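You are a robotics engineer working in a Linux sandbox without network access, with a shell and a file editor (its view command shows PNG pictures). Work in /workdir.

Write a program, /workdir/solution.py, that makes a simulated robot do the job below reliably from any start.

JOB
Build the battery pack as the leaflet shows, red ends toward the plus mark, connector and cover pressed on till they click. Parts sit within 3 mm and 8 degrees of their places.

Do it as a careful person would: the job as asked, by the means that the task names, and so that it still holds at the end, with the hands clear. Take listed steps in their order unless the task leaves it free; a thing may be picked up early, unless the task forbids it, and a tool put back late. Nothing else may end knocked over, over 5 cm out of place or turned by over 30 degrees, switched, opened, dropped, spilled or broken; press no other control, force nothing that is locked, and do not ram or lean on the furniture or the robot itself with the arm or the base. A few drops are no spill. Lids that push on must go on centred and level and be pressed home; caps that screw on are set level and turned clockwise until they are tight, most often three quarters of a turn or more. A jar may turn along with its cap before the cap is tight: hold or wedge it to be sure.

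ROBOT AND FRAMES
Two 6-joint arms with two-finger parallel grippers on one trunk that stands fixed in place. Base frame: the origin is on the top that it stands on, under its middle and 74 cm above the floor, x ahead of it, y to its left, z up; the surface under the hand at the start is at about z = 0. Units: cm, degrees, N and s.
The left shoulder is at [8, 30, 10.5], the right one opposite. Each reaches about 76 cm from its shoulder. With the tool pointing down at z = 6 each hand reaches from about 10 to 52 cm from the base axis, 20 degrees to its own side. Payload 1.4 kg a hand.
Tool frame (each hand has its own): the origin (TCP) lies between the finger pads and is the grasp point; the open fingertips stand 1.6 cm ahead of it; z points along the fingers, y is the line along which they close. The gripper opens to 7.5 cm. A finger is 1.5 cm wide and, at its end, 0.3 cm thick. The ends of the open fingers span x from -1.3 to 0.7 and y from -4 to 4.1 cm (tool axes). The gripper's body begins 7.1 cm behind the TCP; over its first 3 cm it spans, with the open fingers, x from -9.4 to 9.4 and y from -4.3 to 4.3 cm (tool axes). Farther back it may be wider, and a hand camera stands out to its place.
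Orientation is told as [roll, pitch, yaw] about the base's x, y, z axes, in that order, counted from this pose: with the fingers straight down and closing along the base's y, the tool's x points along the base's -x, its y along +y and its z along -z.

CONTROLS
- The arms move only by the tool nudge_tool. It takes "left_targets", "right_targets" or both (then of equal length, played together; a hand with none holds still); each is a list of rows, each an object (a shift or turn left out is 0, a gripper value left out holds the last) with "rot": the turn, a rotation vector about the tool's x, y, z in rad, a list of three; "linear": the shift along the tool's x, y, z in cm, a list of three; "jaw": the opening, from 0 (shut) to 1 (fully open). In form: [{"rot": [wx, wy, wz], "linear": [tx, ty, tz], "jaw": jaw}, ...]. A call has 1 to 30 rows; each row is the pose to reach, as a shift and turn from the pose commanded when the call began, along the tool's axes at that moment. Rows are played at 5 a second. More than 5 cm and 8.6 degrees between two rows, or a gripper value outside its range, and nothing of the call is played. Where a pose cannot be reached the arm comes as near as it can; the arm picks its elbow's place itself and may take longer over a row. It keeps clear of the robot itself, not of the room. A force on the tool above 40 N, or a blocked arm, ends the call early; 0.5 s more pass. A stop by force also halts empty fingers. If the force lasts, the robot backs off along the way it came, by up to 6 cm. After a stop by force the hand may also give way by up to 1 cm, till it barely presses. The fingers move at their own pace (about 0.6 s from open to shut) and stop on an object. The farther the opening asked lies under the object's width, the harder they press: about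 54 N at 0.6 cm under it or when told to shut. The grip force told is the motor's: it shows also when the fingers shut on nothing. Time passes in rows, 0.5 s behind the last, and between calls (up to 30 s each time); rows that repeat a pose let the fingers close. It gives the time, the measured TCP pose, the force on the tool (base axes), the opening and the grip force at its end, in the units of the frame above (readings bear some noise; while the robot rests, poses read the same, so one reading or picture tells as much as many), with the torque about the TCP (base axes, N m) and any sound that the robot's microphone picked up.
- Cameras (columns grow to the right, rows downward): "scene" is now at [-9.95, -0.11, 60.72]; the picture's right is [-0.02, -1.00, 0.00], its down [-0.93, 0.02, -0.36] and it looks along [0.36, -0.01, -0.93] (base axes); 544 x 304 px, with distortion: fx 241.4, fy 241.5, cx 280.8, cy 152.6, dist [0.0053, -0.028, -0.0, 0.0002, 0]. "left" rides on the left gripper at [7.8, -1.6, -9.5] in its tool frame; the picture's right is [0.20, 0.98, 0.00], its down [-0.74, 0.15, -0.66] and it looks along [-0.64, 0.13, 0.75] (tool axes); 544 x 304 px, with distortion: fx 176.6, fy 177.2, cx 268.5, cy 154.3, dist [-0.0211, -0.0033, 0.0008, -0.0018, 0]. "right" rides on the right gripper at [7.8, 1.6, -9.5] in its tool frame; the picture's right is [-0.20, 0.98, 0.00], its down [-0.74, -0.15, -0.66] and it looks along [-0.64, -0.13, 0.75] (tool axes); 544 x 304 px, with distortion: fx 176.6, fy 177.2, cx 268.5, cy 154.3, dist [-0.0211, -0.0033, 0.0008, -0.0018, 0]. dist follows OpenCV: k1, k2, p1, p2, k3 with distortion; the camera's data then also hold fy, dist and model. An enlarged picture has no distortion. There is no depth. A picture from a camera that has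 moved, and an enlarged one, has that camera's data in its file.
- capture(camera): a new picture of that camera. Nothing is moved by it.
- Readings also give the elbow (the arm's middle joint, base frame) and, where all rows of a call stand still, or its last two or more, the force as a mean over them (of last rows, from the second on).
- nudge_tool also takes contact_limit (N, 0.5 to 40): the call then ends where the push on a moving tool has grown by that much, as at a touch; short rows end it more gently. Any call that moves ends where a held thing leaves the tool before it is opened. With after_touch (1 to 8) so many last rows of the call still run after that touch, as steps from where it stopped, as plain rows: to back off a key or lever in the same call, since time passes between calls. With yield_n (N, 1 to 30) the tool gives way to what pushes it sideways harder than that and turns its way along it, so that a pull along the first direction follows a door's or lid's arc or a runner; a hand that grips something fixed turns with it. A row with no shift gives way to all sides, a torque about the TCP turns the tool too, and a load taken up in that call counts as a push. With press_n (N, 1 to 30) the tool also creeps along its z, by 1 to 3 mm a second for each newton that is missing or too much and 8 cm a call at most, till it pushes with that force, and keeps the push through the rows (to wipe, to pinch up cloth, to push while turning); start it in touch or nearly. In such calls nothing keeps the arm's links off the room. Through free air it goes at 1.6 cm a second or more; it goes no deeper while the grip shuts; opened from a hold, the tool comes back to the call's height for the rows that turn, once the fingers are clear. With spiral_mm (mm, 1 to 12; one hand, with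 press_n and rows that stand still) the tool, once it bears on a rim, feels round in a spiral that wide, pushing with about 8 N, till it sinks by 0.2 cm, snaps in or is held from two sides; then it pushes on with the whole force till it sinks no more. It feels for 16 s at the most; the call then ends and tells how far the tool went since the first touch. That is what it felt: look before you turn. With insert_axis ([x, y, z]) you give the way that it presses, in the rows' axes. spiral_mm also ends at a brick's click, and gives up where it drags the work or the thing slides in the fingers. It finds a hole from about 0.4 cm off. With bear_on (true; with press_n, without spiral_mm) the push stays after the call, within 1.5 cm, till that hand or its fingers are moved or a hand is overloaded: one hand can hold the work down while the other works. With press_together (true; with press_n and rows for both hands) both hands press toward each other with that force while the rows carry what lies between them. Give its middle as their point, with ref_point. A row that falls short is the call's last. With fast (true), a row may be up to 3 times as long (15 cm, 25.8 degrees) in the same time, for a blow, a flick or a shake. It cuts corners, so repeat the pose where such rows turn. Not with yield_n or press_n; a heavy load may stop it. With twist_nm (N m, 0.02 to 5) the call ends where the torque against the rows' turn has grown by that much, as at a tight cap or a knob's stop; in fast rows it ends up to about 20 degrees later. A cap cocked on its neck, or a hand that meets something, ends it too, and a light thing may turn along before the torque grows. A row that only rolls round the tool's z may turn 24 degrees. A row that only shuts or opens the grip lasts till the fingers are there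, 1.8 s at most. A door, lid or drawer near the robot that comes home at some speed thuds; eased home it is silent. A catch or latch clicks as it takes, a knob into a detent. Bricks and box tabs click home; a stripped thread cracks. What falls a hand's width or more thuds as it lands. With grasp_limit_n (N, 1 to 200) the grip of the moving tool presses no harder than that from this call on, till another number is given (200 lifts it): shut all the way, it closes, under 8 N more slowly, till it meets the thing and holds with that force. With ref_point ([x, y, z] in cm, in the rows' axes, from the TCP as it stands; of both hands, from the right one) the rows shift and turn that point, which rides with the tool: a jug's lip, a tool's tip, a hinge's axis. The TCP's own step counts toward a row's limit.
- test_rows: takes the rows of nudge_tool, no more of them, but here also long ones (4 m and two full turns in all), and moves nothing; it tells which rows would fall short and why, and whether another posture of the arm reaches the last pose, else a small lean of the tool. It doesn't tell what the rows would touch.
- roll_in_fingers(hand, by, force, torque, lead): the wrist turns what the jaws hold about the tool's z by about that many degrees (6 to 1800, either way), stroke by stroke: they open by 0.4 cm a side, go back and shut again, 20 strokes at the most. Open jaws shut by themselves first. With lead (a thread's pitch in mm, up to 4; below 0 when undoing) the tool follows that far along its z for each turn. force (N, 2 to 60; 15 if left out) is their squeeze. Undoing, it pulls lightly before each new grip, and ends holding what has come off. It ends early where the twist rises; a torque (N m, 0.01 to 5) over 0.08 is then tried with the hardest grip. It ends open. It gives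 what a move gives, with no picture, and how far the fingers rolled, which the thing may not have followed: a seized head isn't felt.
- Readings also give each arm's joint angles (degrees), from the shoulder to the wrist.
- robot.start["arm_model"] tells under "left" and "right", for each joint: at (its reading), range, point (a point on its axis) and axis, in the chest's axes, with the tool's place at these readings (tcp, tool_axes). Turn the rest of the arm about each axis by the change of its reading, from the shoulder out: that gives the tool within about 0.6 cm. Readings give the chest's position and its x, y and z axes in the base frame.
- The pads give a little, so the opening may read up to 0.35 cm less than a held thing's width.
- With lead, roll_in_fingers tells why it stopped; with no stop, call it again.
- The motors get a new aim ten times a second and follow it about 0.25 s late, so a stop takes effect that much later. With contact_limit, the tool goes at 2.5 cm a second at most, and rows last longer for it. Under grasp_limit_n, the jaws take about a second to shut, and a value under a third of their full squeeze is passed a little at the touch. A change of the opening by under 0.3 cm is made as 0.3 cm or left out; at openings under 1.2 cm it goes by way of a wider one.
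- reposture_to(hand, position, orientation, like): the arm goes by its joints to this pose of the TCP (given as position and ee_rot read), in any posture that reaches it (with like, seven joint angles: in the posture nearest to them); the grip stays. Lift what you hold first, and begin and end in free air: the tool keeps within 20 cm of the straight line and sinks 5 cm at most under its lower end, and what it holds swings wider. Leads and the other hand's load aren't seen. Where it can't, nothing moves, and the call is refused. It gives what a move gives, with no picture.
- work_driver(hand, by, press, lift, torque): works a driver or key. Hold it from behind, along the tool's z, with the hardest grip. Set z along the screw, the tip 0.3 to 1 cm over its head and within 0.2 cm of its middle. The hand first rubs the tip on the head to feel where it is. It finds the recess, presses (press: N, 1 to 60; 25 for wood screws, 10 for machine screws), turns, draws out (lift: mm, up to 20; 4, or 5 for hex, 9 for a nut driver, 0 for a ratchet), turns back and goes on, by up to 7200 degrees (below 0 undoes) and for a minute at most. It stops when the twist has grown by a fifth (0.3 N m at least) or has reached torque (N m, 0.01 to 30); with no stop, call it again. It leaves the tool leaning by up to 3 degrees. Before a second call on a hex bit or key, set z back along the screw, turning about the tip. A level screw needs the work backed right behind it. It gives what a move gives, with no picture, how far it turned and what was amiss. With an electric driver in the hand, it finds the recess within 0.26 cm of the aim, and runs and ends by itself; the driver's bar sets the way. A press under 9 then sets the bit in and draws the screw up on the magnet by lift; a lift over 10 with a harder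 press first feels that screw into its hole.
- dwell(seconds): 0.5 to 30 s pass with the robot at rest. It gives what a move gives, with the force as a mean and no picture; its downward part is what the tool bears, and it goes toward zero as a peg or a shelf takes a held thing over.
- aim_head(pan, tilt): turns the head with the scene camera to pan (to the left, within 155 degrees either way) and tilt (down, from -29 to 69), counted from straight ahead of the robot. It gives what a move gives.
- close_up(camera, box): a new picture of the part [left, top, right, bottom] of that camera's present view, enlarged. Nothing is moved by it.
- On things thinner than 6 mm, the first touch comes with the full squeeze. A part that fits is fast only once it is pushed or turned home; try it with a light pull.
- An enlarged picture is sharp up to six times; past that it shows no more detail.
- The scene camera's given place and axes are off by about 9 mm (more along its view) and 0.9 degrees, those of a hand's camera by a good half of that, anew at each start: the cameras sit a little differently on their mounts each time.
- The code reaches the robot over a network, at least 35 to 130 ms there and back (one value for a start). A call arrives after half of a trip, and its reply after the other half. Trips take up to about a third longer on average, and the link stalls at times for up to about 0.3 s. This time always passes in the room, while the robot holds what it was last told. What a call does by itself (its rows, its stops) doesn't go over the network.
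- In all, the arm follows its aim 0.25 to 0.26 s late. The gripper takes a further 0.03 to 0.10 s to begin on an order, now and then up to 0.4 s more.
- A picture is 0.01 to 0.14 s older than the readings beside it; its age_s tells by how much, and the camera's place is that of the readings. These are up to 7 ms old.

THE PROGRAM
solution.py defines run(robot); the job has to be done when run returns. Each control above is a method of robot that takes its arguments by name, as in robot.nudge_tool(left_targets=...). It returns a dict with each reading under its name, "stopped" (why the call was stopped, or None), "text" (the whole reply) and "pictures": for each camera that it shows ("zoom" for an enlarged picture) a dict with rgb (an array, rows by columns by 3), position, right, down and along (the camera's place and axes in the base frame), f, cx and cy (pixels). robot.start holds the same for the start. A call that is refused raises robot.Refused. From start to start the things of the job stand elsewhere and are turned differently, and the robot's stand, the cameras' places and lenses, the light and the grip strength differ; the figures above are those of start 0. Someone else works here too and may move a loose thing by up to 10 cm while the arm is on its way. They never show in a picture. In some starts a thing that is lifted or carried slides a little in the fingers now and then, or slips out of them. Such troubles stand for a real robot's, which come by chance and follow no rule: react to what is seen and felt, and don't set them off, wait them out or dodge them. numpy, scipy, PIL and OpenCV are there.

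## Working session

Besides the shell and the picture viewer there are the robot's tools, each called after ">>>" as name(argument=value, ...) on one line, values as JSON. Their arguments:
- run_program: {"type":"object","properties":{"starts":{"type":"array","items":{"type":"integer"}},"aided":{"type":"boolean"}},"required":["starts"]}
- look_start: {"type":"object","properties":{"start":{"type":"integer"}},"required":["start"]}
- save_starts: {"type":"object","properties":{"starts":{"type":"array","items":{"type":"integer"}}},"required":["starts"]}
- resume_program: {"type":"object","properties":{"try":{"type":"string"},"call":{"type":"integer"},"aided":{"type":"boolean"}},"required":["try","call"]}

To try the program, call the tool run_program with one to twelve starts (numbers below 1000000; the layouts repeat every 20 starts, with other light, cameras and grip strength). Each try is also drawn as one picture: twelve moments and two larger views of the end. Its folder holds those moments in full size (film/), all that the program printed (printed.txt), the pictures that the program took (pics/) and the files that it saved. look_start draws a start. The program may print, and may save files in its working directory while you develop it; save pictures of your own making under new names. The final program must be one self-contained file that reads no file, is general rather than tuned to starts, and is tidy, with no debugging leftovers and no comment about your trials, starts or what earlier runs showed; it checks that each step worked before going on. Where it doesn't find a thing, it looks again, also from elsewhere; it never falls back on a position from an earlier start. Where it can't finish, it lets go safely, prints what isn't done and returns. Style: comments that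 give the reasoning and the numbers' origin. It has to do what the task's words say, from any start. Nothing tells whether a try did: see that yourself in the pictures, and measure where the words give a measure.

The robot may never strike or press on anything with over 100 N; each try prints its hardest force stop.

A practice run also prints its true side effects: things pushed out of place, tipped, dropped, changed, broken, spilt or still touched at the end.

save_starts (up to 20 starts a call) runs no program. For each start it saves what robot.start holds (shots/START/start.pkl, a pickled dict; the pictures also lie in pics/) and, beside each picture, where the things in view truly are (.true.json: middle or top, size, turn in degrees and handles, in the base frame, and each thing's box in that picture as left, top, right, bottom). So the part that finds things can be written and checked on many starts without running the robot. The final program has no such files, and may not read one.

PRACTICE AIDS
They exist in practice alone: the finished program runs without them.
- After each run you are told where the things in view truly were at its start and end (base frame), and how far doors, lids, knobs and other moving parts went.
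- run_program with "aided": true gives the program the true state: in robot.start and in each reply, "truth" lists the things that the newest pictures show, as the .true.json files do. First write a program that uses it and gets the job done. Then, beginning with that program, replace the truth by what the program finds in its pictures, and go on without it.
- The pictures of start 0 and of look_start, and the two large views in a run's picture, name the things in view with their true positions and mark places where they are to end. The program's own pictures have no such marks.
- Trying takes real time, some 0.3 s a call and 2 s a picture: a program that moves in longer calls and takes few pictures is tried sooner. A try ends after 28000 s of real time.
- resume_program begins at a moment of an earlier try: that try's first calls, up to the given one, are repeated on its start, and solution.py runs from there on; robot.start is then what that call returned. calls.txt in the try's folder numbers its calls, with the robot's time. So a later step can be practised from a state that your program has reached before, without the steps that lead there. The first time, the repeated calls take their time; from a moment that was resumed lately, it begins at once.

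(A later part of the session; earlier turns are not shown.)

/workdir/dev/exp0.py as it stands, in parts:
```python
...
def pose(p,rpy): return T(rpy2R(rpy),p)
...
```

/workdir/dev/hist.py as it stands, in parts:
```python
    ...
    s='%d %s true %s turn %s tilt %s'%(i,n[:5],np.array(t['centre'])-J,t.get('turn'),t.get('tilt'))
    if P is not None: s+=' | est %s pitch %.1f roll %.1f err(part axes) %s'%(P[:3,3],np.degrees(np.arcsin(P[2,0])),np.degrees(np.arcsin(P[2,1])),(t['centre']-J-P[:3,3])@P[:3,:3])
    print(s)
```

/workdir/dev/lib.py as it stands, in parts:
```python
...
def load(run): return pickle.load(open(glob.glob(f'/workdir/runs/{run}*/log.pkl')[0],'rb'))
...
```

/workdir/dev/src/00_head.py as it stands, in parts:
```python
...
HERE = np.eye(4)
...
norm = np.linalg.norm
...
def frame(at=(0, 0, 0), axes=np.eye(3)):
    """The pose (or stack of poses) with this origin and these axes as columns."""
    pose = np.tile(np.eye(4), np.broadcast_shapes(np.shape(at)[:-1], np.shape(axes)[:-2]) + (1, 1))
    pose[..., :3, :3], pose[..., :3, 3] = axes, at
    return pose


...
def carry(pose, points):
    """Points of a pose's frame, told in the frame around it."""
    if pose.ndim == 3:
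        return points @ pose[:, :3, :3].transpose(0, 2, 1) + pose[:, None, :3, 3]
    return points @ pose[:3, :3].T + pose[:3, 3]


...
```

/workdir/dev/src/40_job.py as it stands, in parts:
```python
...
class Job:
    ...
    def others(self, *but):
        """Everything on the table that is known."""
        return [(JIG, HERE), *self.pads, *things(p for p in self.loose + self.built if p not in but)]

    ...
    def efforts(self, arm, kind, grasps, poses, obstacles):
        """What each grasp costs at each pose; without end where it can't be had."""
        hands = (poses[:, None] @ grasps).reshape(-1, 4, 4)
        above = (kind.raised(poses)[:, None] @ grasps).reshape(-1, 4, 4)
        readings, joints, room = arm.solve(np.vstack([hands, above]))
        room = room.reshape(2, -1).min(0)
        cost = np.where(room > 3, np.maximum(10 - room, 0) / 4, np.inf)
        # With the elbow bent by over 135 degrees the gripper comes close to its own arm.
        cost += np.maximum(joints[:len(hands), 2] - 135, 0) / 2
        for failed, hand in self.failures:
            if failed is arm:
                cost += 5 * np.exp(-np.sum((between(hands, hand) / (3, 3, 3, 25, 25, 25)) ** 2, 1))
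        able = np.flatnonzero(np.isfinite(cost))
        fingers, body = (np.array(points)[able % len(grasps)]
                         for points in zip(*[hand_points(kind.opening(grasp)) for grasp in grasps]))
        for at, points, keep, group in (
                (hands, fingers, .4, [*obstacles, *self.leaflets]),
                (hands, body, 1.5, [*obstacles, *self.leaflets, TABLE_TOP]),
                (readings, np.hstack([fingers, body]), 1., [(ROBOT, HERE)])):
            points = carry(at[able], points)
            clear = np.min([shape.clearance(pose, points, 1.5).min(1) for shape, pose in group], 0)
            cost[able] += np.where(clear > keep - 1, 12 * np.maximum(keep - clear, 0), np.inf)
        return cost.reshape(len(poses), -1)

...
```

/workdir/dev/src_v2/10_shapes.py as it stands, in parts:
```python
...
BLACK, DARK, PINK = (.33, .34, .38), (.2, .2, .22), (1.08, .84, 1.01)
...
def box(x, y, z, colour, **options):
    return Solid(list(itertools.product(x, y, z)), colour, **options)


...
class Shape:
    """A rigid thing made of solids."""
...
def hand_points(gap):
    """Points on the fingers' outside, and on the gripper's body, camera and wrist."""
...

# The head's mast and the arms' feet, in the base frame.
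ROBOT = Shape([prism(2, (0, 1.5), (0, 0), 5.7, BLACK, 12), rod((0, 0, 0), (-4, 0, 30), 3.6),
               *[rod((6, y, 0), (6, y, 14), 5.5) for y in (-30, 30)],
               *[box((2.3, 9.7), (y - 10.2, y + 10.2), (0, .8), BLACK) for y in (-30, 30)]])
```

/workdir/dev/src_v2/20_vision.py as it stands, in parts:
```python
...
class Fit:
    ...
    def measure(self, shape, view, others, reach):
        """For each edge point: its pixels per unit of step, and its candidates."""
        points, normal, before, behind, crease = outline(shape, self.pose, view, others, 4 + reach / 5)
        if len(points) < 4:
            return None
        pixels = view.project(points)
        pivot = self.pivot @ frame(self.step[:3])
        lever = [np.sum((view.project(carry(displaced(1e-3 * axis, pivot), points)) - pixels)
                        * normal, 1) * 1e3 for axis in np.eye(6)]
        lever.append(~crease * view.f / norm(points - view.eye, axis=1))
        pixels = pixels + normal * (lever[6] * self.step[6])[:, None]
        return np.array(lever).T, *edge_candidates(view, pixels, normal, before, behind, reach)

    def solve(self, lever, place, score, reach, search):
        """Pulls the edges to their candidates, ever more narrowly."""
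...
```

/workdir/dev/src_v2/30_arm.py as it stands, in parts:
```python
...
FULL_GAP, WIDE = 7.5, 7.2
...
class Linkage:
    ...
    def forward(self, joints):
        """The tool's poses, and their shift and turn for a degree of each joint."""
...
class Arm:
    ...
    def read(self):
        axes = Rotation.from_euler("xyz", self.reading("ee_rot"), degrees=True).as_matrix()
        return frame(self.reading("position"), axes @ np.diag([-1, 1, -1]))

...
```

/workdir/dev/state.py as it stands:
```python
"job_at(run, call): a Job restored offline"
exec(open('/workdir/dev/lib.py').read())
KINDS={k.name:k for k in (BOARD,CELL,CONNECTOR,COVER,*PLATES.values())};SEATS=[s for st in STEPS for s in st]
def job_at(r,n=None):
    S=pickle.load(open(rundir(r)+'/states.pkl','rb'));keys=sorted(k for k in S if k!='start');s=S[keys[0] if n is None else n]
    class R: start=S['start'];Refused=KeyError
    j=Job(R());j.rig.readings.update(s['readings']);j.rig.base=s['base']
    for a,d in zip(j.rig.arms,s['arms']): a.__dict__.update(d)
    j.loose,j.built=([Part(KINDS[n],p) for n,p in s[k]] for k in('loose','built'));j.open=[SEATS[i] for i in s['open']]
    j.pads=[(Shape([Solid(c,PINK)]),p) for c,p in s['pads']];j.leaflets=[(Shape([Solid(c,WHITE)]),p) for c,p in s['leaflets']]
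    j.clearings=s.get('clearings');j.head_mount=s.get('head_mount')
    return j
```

```bash
cd /workdir; cat > /tmp/a.py <<'E'
exec(open('/workdir/dev/state.py').read())
j=job_at('038_start40');arm=j.rig.arms[0]
print(j.rig.arms[1].linkage.points[:3])
o=pickle.load(open('runs/040_start40/t.pkl','rb'))
pts=np.vstack(hand_points(2.6))
for j1,r,roll,J,t in o:
    if t is None or j1<75 or j1>100: continue
    m=re.findall(r'row (\d+)',t);k=int(m[0])-5 if m else 6
    if m and ('body' not in t or k<1): continue
    P=arm.linkage.forward(J)[0][k];p=carry(P,pts)
    d=norm(p[:,:2]-(6,-30),axis=1);i=d.argmin();s=norm(p-(6,-30,7),axis=1).min()
    mast=ROBOT.solids[1].planes;mc=(np.c_[p,np.ones(len(p))]@mast.T).max(1).min();foot=(np.c_[p,np.ones(len(p))]@ROBOT.solids[0].planes.T).max(1).min()
    print(j1,r,roll,'B' if m else 'ok',P[:3,3].round(1),'axis %.1f at z %.1f sphere %.1f mast %.1f foot %.1f'%(d[i],p[i,2],s,mc,foot),J[k].round(0)[1:4])
E
OMP_NUM_THREADS=1 python3 /tmp/a.py
```

```text
[[  6.01 -29.99   6.4 ]
 [  8.01 -29.97  10.49]
 [ 19.85 -29.88  34.09]]
75 30 0 ok [13.8  1.   1. ] axis 23.1 at z 9.8 sphere 23.3 mast 6.0 foot 4.4 [ 14. 115.  43.]
75 30 -95 ok [13.8  1.   1. ] axis 25.6 at z 9.1 sphere 25.7 mast 1.7 foot 6.6 [  5. 127.  40.]
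75 38 0 ok [15.8 -6.7  1. ] axis 16.8 at z 9.8 sphere 17.0 mast 7.3 foot 5.7 [30. 93. 50.]
75 38 -95 ok [15.8 -6.7  1. ] axis 18.0 at z 9.1 sphere 18.1 mast 4.8 foot 6.6 [ 21. 107.  44.]
75 44 0 ok [ 17.4 -12.5   1. ] axis 12.7 at z 18.9 sphere 13.6 mast 9.3 foot 6.3 [43. 70. 59.]
75 44 -95 ok [ 17.4 -12.5   1. ] axis 12.5 at z 9.1 sphere 12.7 mast 10.2 foot 7.6 [33. 88. 50.]
75 48 0 ok [ 18.4 -16.4   1. ] axis 10.5 at z 18.9 sphere 12.1 mast 11.6 foot 8.4 [56. 48. 68.]
75 48 -95 ok [ 18.4 -16.4   1. ] axis 9.3 at z 9.1 sphere 9.6 mast 14.1 foot 10.9 [42. 73. 56.]
75 52 -95 ok [ 19.5 -20.2   1. ] axis 7.0 at z 9.1 sphere 7.3 mast 18.0 foot 14.9 [54. 53. 65.]
80 30 0 ok [11.2  0.5  1. ] axis 22.0 at z 9.8 sphere 22.1 mast 3.7 foot 2.7 [ 14. 115.  43.]
80 30 -95 ok [11.2  0.5  1. ] axis 25.9 at z 9.1 sphere 26.0 mast -0.3 foot 5.2 [  5. 127.  40.]
80 38 0 ok [12.6 -7.4  1. ] axis 14.6 at z 9.8 sphere 14.9 mast 5.1 foot 5.7 [30. 93. 50.]
80 38 -95 ok [12.6 -7.4  1. ] axis 17.9 at z 9.1 sphere 18.1 mast 2.8 foot 6.2 [ 21. 107.  44.]
80 44 0 ok [ 13.6 -13.3   1. ] axis 9.7 at z 9.8 sphere 10.1 mast 6.7 foot 5.7 [43. 70. 59.]
80 44 -95 ok [ 13.6 -13.3   1. ] axis 12.0 at z 9.1 sphere 12.1 mast 8.6 foot 6.6 [33. 88. 50.]
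80 48 0 B [ 14.3 -17.3   2. ] axis 7.1 at z 19.9 sphere 8.4 mast 8.8 foot 6.7 [56. 46. 71.]
80 48 -95 ok [ 14.3 -17.3   1. ] axis 8.0 at z 9.1 sphere 8.3 mast 12.5 foot 10.0 [42. 73. 56.]
80 52 -95 ok [ 15.  -21.2   1. ] axis 4.1 at z 9.1 sphere 4.6 mast 16.2 foot 13.9 [54. 53. 65.]
85 30 0 B [8.6 0.1 6. ] axis 21.5 at z 24.4 sphere 23.0 mast 2.1 foot 2.9 [ 10. 108.  54.]
85 38 0 ok [ 9.3 -7.9  1. ] axis 13.6 at z 9.8 sphere 13.9 mast 2.7 foot 4.3 [30. 93. 50.]
85 38 -95 ok [ 9.3 -7.9  1. ] axis 18.8 at z 9.1 sphere 19.0 mast 1.2 foot 3.9 [ 21. 107.  44.]
85 44 0 B [  9.8 -13.8   1. ] axis 7.7 at z 9.8 sphere 8.2 mast 4.0 foot 5.7 [43. 70. 59.]
85 44 -95 ok [  9.8 -13.8   1. ] axis 12.9 at z 9.1 sphere 13.0 mast 6.8 foot 6.6 [33. 88. 50.]
85 48 -95 B [ 10.2 -17.8   6. ] axis 8.9 at z 14.1 sphere 10.9 mast 10.8 foot 10.6 [41. 64. 67.]
90 38 0 ok [ 6. -8.  1.] axis 13.1 at z 19.4 sphere 13.9 mast 0.1 foot 2.4 [30. 93. 50.]
90 38 -95 B [ 6. -8.  1.] axis 18.5 at z 18.7 sphere 19.1 mast 0.2 foot 2.0 [ 21. 107.  44.]
90 44 0 ok [  6. -14.   1.] axis 7.1 at z 19.4 sphere 8.0 mast 1.4 foot 5.7 [43. 70. 59.]
90 44 -95 B [  6. -14.   2.] axis 12.5 at z 19.7 sphere 13.1 mast 5.7 foot 5.3 [33. 87. 52.]
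90 48 -95 B [  6. -18.   6.] axis 8.6 at z 23.7 sphere 9.8 mast 9.2 foot 9.1 [41. 64. 67.]
95 38 0 B [ 2.7 -7.9  2. ] axis 13.6 at z 10.8 sphere 14.2 mast -2.4 foot 1.6 [29. 91. 52.]
95 44 0 B [  2.2 -13.8   1. ] axis 7.7 at z 9.8 sphere 8.2 mast -0.4 foot 5.7 [43. 70. 59.]
95 44 -95 B [  2.2 -13.8   2. ] axis 11.6 at z 19.8 sphere 12.5 mast 4.0 foot 4.9 [33. 87. 52.]
95 48 -95 B [  1.8 -17.8   6. ] axis 7.6 at z 23.8 sphere 10.0 mast 7.7 foot 8.9 [41. 64. 67.]
100 44 -95 ok [ -1.6 -13.3   1. ] axis 12.2 at z 18.8 sphere 12.9 mast 2.3 foot 3.9 [33. 88. 50.]
100 48 -95 B [ -2.3 -17.3   2. ] axis 8.4 at z 19.6 sphere 9.3 mast 5.7 foot 6.8 [42. 72. 58.]
```

```bash
cd /workdir; cat > /tmp/a.py <<'E'
exec(open('/workdir/dev/state.py').read())
j=job_at('038_start40');arm=j.rig.arms[0]
o=pickle.load(open('runs/040_start40/t.pkl','rb'))
B=Shape([box((2.3,9.7),(-40.2,-19.8),(0,6.4),BLACK)]);B2=Shape([box((2.3,9.7),(-40.2,-19.8),(0,2),BLACK)])
def dist(sh,p): return norm(np.maximum(np.maximum(sh.low-p,p-sh.high),0),axis=1).min()
def rep(tag,P):
    out=[]
    for g in (7.5,2.6):
        p=carry(P,np.vstack(hand_points(g)));out+=[dist(B,p),dist(B2,p)]
    print(tag,P[:3,3].round(1),np.round(out,1),'tcp %.1f'%dist(B,P[None,:3,3]))
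for j1,r,roll,J,t in o:
    if t is None or j1<75 or j1>100 or r<44: continue
    m=re.findall(r'row (\d+)',t);k=int(m[0])-5 if m else 6
    if m and ('body' not in t or k<1): continue
    rep('%d %d %d %s'%(j1,r,roll,'B' if m else 'ok'),arm.linkage.forward(J)[0][k])
for J in ([97.3,52.1,48.6,68.5,89.2,-7],[87.6,49.4,55.3,72.6,98.2,-95.9]): rep('run B',arm.linkage.forward(np.array([J]))[0][0])
E
OMP_NUM_THREADS=1 python3 /tmp/a.py
```

```text
75 44 0 ok [ 17.4 -12.5   1. ] [3.3 4.8 5.1 7. ] tcp 10.6
75 44 -95 ok [ 17.4 -12.5   1. ] [3.3 7.4 3.3 7.4] tcp 10.6
75 48 0 ok [ 18.4 -16.4   1. ] [3.2 4.5 5.3 6.8] tcp 9.4
75 48 -95 ok [ 18.4 -16.4   1. ] [2.6 6.8 2.6 6.8] tcp 9.4
75 52 -95 ok [ 19.5 -20.2   1. ] [1.9 6.2 1.9 6.2] tcp 9.8
80 44 0 ok [ 13.6 -13.3   1. ] [0.5 2.7 1.4 3.6] tcp 7.6
80 44 -95 ok [ 13.6 -13.3   1. ] [3.2 5.3 3.2 6.2] tcp 7.6
80 48 0 B [ 14.3 -17.3   2. ] [0.  0.7 1.8 3.1] tcp 5.3
80 48 -95 ok [ 14.3 -17.3   1. ] [2.5 5.5 2.5 4.9] tcp 5.3
80 52 -95 ok [ 15.  -21.2   1. ] [1.8 4.7 1.8 4.5] tcp 5.3
85 44 0 B [  9.8 -13.8   1. ] [0.5 2.6 0.5 2.8] tcp 6.0
85 44 -95 ok [  9.8 -13.8   1. ] [1.1 1.7 3.1 4. ] tcp 6.0
85 48 -95 B [ 10.2 -17.8   6. ] [1.  3.1 0.6 2.7] tcp 2.0
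90 44 0 ok [  6. -14.   1.] [2.2 3.  0.5 2.8] tcp 5.8
90 44 -95 B [  6. -14.   2.] [1.  1.5 3.1 3.9] tcp 5.8
90 48 -95 B [  6. -18.   6.] [0.  3.  0.  2.6] tcp 1.8
95 44 0 B [  2.2 -13.8   1. ] [0.5 2.6 0.5 2.8] tcp 6.0
95 44 -95 B [  2.2 -13.8   2. ] [1.1 1.7 3.2 4.1] tcp 6.0
95 48 -95 B [  1.8 -17.8   6. ] [0.  3.  0.1 2.6] tcp 2.0
100 44 -95 ok [ -1.6 -13.3   1. ] [0.6 2.2 3.  4.3] tcp 7.6
100 48 -95 B [ -2.3 -17.3   2. ] [0.3 2.5 0.1 2.1] tcp 5.3
run B [  0.2 -17.9   3.6] [0.  0.2 0.4 1. ] tcp 2.9
run B [ 14.8 -18.5   4.1] [0.  3.1 0.  3.2] tcp 5.2
```

```bash
cd /workdir; python3 - <<'E'
def edit(p,*pairs):
    s=open(p).read()
    for a,b in pairs:
        assert a in s,a
        s=s.replace(a,b,1)
    open(p,'w').write(s)
edit('dev/src/10_shapes.py',("# The head's mast and the arms' feet, in the base frame.","# The head's mast and the arms' feet, in the base frame. The robot keeps itself off the\n# feet's plates as if they were as high as the first joint."),("(0, .8), BLACK) for y","(0, 6.4), BLACK) for y"))
edit('dev/src/40_job.py',("""                (readings, np.hstack([fingers, body]), 1., [(ROBOT, HERE)])):""","""                (readings, np.vstack(hand_points(FULL_GAP)), 1., [(ROBOT, HERE)])):"""))
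E
cat > /tmp/a.py <<'E'
exec(open('/workdir/dev/state.py').read())
import io,contextlib
for r in ('038_start40','037_start20','038_start59','037_start39','038_start52','032_start10','037_start31','037_start34','038_start48'):
    j=job_at(r);out=[]
    for part in j.loose:
        kind=part.kind;seats=[s for s in SEATS if s.kind is kind]
        best=[]
        for arm in j.rig.arms:
            c=j.efforts(arm,kind,kind.grasps,part.pose[None],j.others(part))[0]
            s=j.efforts(arm,kind,kind.grasps,np.array([x.pose@t for t in kind.turns for x in seats]),[]).min(0);s[kind.endwise]=np.inf
            g=np.argmin(c+s+kind.costs);best.append(((c+s+kind.costs)[g],(c+kind.costs).min(),arm.solve((part.pose@kind.grasps[g])[None])[1][0,[0,2]].round(0)))
        if min(b[0] for b in best)>1: out.append('%s %s L %.1f/%.1f %s R %.1f/%.1f %s'%(kind.name,(part.pose[:2,3]-j.rig.base[:2,3]).round(0),*best[0],*best[1]))
    print(r,*out,sep='\n   ')
E
OMP_NUM_THREADS=1 python3 /tmp/a.py
```

```text
038_start40
   cell [15. 17.] L 8.1/0.8 [ 69. 148.] R inf/7.0 [73. 35.]
   cell [15. 21.] L 12.0/3.2 [ 22. 135.] R inf/inf [84. 10.]
   board [  0. -17.] L inf/inf [95. 85.] R 4.0/4.0 [104. 140.]
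   white plate [ 15. -23.] L inf/12.6 [85. 10.] R 3.2/3.2 [ 20. 130.]
037_start20
   cell [16. 24.] L 10.4/3.2 [ 22. 135.] R inf/inf [84. 10.]
   cell [16. 20.] L 7.2/0.8 [ 70. 147.] R inf/6.9 [74. 37.]
   board [  1. -15.] L 10.8/10.8 [97. 64.] R 7.5/7.5 [105. 143.]
   white plate [ 16. -20.] L inf/12.5 [85. 10.] R 3.2/3.0 [ 21. 130.]
038_start59
   blue plate [ 21. -22.] L inf/4.2 [78. 10.] R 1.5/0.3 [ 22. 136.]
037_start39
   blue plate [ 22. -20.] L inf/4.2 [78. 10.] R 1.3/0.2 [ 22. 135.]
038_start52
   cell [21. 17.] L 6.1/0.0 [ 22. 113.] R 3.0/1.3 [74. 46.]
   connector [8. 1.] L inf/4.2 [ 91. 129.] R inf/6.7 [ 92. 100.]
   blue plate [ 21. -18.] L 1.7/1.5 [79. 56.] R 1.5/0.0 [ 31. 127.]
032_start10
   blue plate [ 20. -22.] L inf/4.2 [80. 10.] R 2.5/0.0 [ 24. 138.]
037_start31
   cell [20. 13.] L 4.6/0.0 [ 34. 111.] R 1.1/0.3 [68. 61.]
   cell [20. 18.] L 4.6/0.0 [ 26. 117.] R 10.9/3.2 [83. 53.]
   blue plate [ 20. -17.] L 1.2/1.2 [82. 54.] R 4.0/0.0 [ 27. 117.]
037_start34
   blue plate [ 19. -23.] L inf/4.2 [77. 10.] R 1.8/0.3 [ 22. 136.]
038_start48
   cover [46. -4.] L inf/4.0 [43. 10.] R inf/1.1 [27. 69.]
```

```bash
cd /workdir; cat > dev/ed.py <<'E'
def edit(p,*pairs):
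    p='/workdir/dev/src/'+p;s=open(p).read()
    for a,b in pairs:
        assert a in s,a
        s=s.replace(a,b,1)
    open(p,'w').write(s)
def block(p,start,end,new):
    p='/workdir/dev/src/'+p;s=open(p).read()
    i=s.index(start);j=s.index(end,i) if end else len(s);open(p,'w').write(s[:i]+new+s[j:])
E
python3 - <<'E'
exec(open('/workdir/dev/ed.py').read())
edit('40_job.py',("""                (readings, np.vstack(hand_points(FULL_GAP)), 1., [(ROBOT, HERE)])):""","""                (readings, np.hstack([fingers, body]), 1., [(ROBOT, HERE)])):"""))
E
OMP_NUM_THREADS=1 python3 /tmp/a.py | head -24; awk -F'[][]' '$2>=398 && $2<=450' runs/038_start52/notes.txt | grep -v "identify\|miss\|gap\|anchor" | cut -c1-150 | head -20;  python3 dev/hist.py 038_start52 cell 408 432 | sed 's/turn None//; s/(part axes)//' | grep est | cut -c1-140
```

```text
038_start40
   cell [15. 17.] L 8.1/0.8 [ 69. 148.] R inf/7.1 [73. 35.]
   cell [15. 21.] L 12.0/3.2 [ 22. 135.] R inf/inf [84. 10.]
   board [  0. -17.] L 5.4/5.4 [98. 54.] R 4.0/4.0 [104. 140.]
   white plate [ 15. -23.] L inf/8.7 [85. 10.] R 3.2/3.1 [ 20. 130.]
037_start20
   cell [16. 24.] L 10.4/3.2 [ 22. 135.] R inf/inf [84. 10.]
   cell [16. 20.] L 7.2/0.8 [ 70. 147.] R inf/6.9 [74. 37.]
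   board [  1. -15.] L 6.8/6.8 [97. 70.] R 7.5/7.5 [105. 143.]
   white plate [ 16. -20.] L inf/8.4 [85. 10.] R 3.2/3.0 [ 21. 130.]
038_start59
   blue plate [ 21. -22.] L inf/4.2 [78. 10.] R 1.5/0.3 [ 22. 136.]
037_start39
   blue plate [ 22. -20.] L inf/4.2 [78. 10.] R 1.3/0.2 [ 22. 135.]
038_start52
   cell [21. 17.] L 6.1/0.0 [ 22. 113.] R 3.0/1.3 [74. 46.]
   connector [8. 1.] L 4.5/3.1 [ 78. 103.] R 9.6/6.7 [ 82. 124.]
   blue plate [ 21. -18.] L 1.7/1.5 [79. 56.] R 1.5/0.0 [ 31. 127.]
032_start10
   blue plate [ 20. -22.] L inf/4.2 [80. 10.] R 2.5/0.0 [ 24. 138.]
037_start31
   cell [20. 13.] L 4.6/0.0 [ 34. 111.] R 1.1/0.3 [68. 61.]
   cell [20. 18.] L 4.6/0.0 [ 26. 117.] R 10.9/3.2 [83. 53.]
   blue plate [ 20. -17.] L 1.2/1.2 [82. 54.] R 4.0/0.0 [ 27. 117.]
[399]    felt 0.02
[400] plan right cell [-12.47  17.76   1.41] grasp [0.95 0.   1.25] [-0.42  0.   -0.91] seat [ 0.73 -7.1   2.1 ]
[400] pick right cell t=533
[404]    sighted [np.float64(0.59), np.float64(0.59)] [ 0.55  0.46  0.    0.01 -1.95 -0.52]
[410]    load q0.44 [ 0.32 -0.18  0.   -0.   -0.    1.15]
[411] place right cell t=549
[414]    load q0.38 [-0.01  0.    0.    0.   -0.01 -0.  ]
[416]    load q0.47 [ 0.01  0.    0.    0.   -0.    0.01]
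[418] left [ 0.16  0.18  1.26  0.44 -0.48 -0.31] 0 0
[420]    load q0.33 [ 0.05  0.    0.   -0.   -0.   -0.  ]
[422]    load q0.53 [-0.04  0.    0.   -0.   -0.    0.01]
[429] left [ 0.23  0.05  1.27  0.64 -0.68 -0.54] 0 0
[431]    load q0.36 [ 0.02  0.    0.   -0.   -0.   -0.  ]
[438] left [ 0.14  0.09  1.3   0.87 -0.79 -0.05] -0.14 0
[440]    load q0.37 [-0.  0.  0. -0. -0. -0.]
[442]    load q0.49 [-0.03  0.    0.    0.   -0.    0.  ]
[446] left [ 0.11  0.45  1.23  0.56 -0.49 -0.24] 0.14 0
[448]    load q0.41 [ 0.03  0.    0.   -0.   -0.   -0.  ]
410 close true [-12.35  17.90   1.50]  tilt 90 | est [-11.92  18.11   1.41] pitch -1.9 roll 0.3 err [ 0.42  0.22  0.10]
411 nudge true [-12.35  18.10   5.80]  tilt 90 | est [-11.48  18.13   5.81] pitch -1.9 roll 0.0 err [ 0.87  0.02  0.02]
412 nudge true [-0.05 -4.50  6.70]  tilt 81 | est [ 0.30 -4.02  5.97] pitch 6.6 roll -3.5 err [ 0.62 -0.28  0.65]
413 nudge true [ 0.45 -7.70  6.00]  tilt 87 | est [ 0.67 -7.14  5.27] pitch 0.9 roll -0.3 err [ 0.57 -0.22  0.72]
414 close true [ 0.45 -7.70  6.00]  tilt 87 | est [ 0.67 -7.14  5.27] pitch 0.9 roll -0.3 err [ 0.57 -0.22  0.72]
415 nudge true [ 0.55 -8.00  5.00]  tilt 88 | est [ 0.72 -7.23  4.40] pitch 0.3 roll 0.1 err [ 0.77 -0.17  0.60]
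416 close true [ 0.55 -8.00  5.00]  tilt 88 | est [ 0.72 -7.23  4.40] pitch 0.3 roll 0.1 err [ 0.77 -0.17  0.60]
417 nudge true [ 0.75 -7.80  3.80]  tilt 88 | est [ 0.87 -6.96  3.25] pitch -0.3 roll 0.5 err [ 0.83 -0.11  0.56]
418 repos true [ 0.75 -7.80  3.90]  tilt 88 | est [ 0.89 -6.92  3.36] pitch -0.4 roll 0.5 err [ 0.88 -0.13  0.55]
419 nudge true [ 0.45 -7.90  4.30]  tilt 88 | est [ 0.60 -7.06  3.89] pitch 0.1 roll -0.3 err [ 0.84 -0.15  0.41]
420 close true [ 0.45 -7.90  4.30]  tilt 88 | est [ 0.60 -7.06  3.89] pitch 0.1 roll -0.3 err [ 0.84 -0.15  0.41]
421 nudge true [ 0.55 -7.90  4.80]  tilt 88 | est [ 0.76 -7.14  4.21] pitch 0.0 roll -0.2 err [ 0.77 -0.21  0.59]
422 close true [ 0.55 -7.90  4.80]  tilt 88 | est [ 0.76 -7.14  4.21] pitch 0.0 roll -0.2 err [ 0.77 -0.21  0.59]
423 nudge true [ 0.45 -7.90  4.90]  tilt 88 | est [ 0.66 -7.14  4.42] pitch 0.0 roll -0.1 err [ 0.76 -0.20  0.48]
424 nudge true [ 0.55 -7.90  5.10]  tilt 88 | est [ 0.80 -7.11  4.55] pitch -0.1 roll 0.1 err [ 0.79 -0.25  0.55]
425 nudge true [ 0.65 -7.90  5.10]  tilt 88 | est [ 0.85 -7.12  4.55] pitch -0.2 roll 0.2 err [ 0.78 -0.20  0.55]
426 nudge true [ 0.55 -8.00  4.90]  tilt 88 | est [ 0.77 -7.13  4.43] pitch -0.1 roll 0.1 err [ 0.86 -0.22  0.47]
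427 nudge true [ 0.55 -8.00  4.90]  tilt 88 | est [ 0.73 -7.13  4.42] pitch 0.0 roll 0.0 err [ 0.87 -0.17  0.48]
428 nudge true [ 0.85 -7.80  3.90]  tilt 89 | est [ 0.99 -6.95  3.26] pitch -0.6 roll 0.8 err [ 0.85 -0.12  0.66]
429 repos true [ 0.75 -7.80  3.90]  tilt 88 | est [ 0.96 -7.05  3.37] pitch -0.6 roll 0.7 err [ 0.75 -0.19  0.54]
430 nudge true [ 0.55 -8.00  4.30]  tilt 88 | est [ 0.67 -7.08  3.84] pitch -0.2 roll 0.0 err [ 0.92 -0.11  0.46]
431 close true [ 0.65 -8.00  4.40]  tilt 88 | est [ 0.67 -7.08  3.84] pitch -0.2 roll 0.0 err [ 0.92 -0.01  0.56]
432 nudge true [ 0.55 -8.10  4.80]  tilt 88 | est [ 0.87 -7.33  4.38] pitch -0.1 roll -0.1 err [ 0.77 -0.31  0.43]
```

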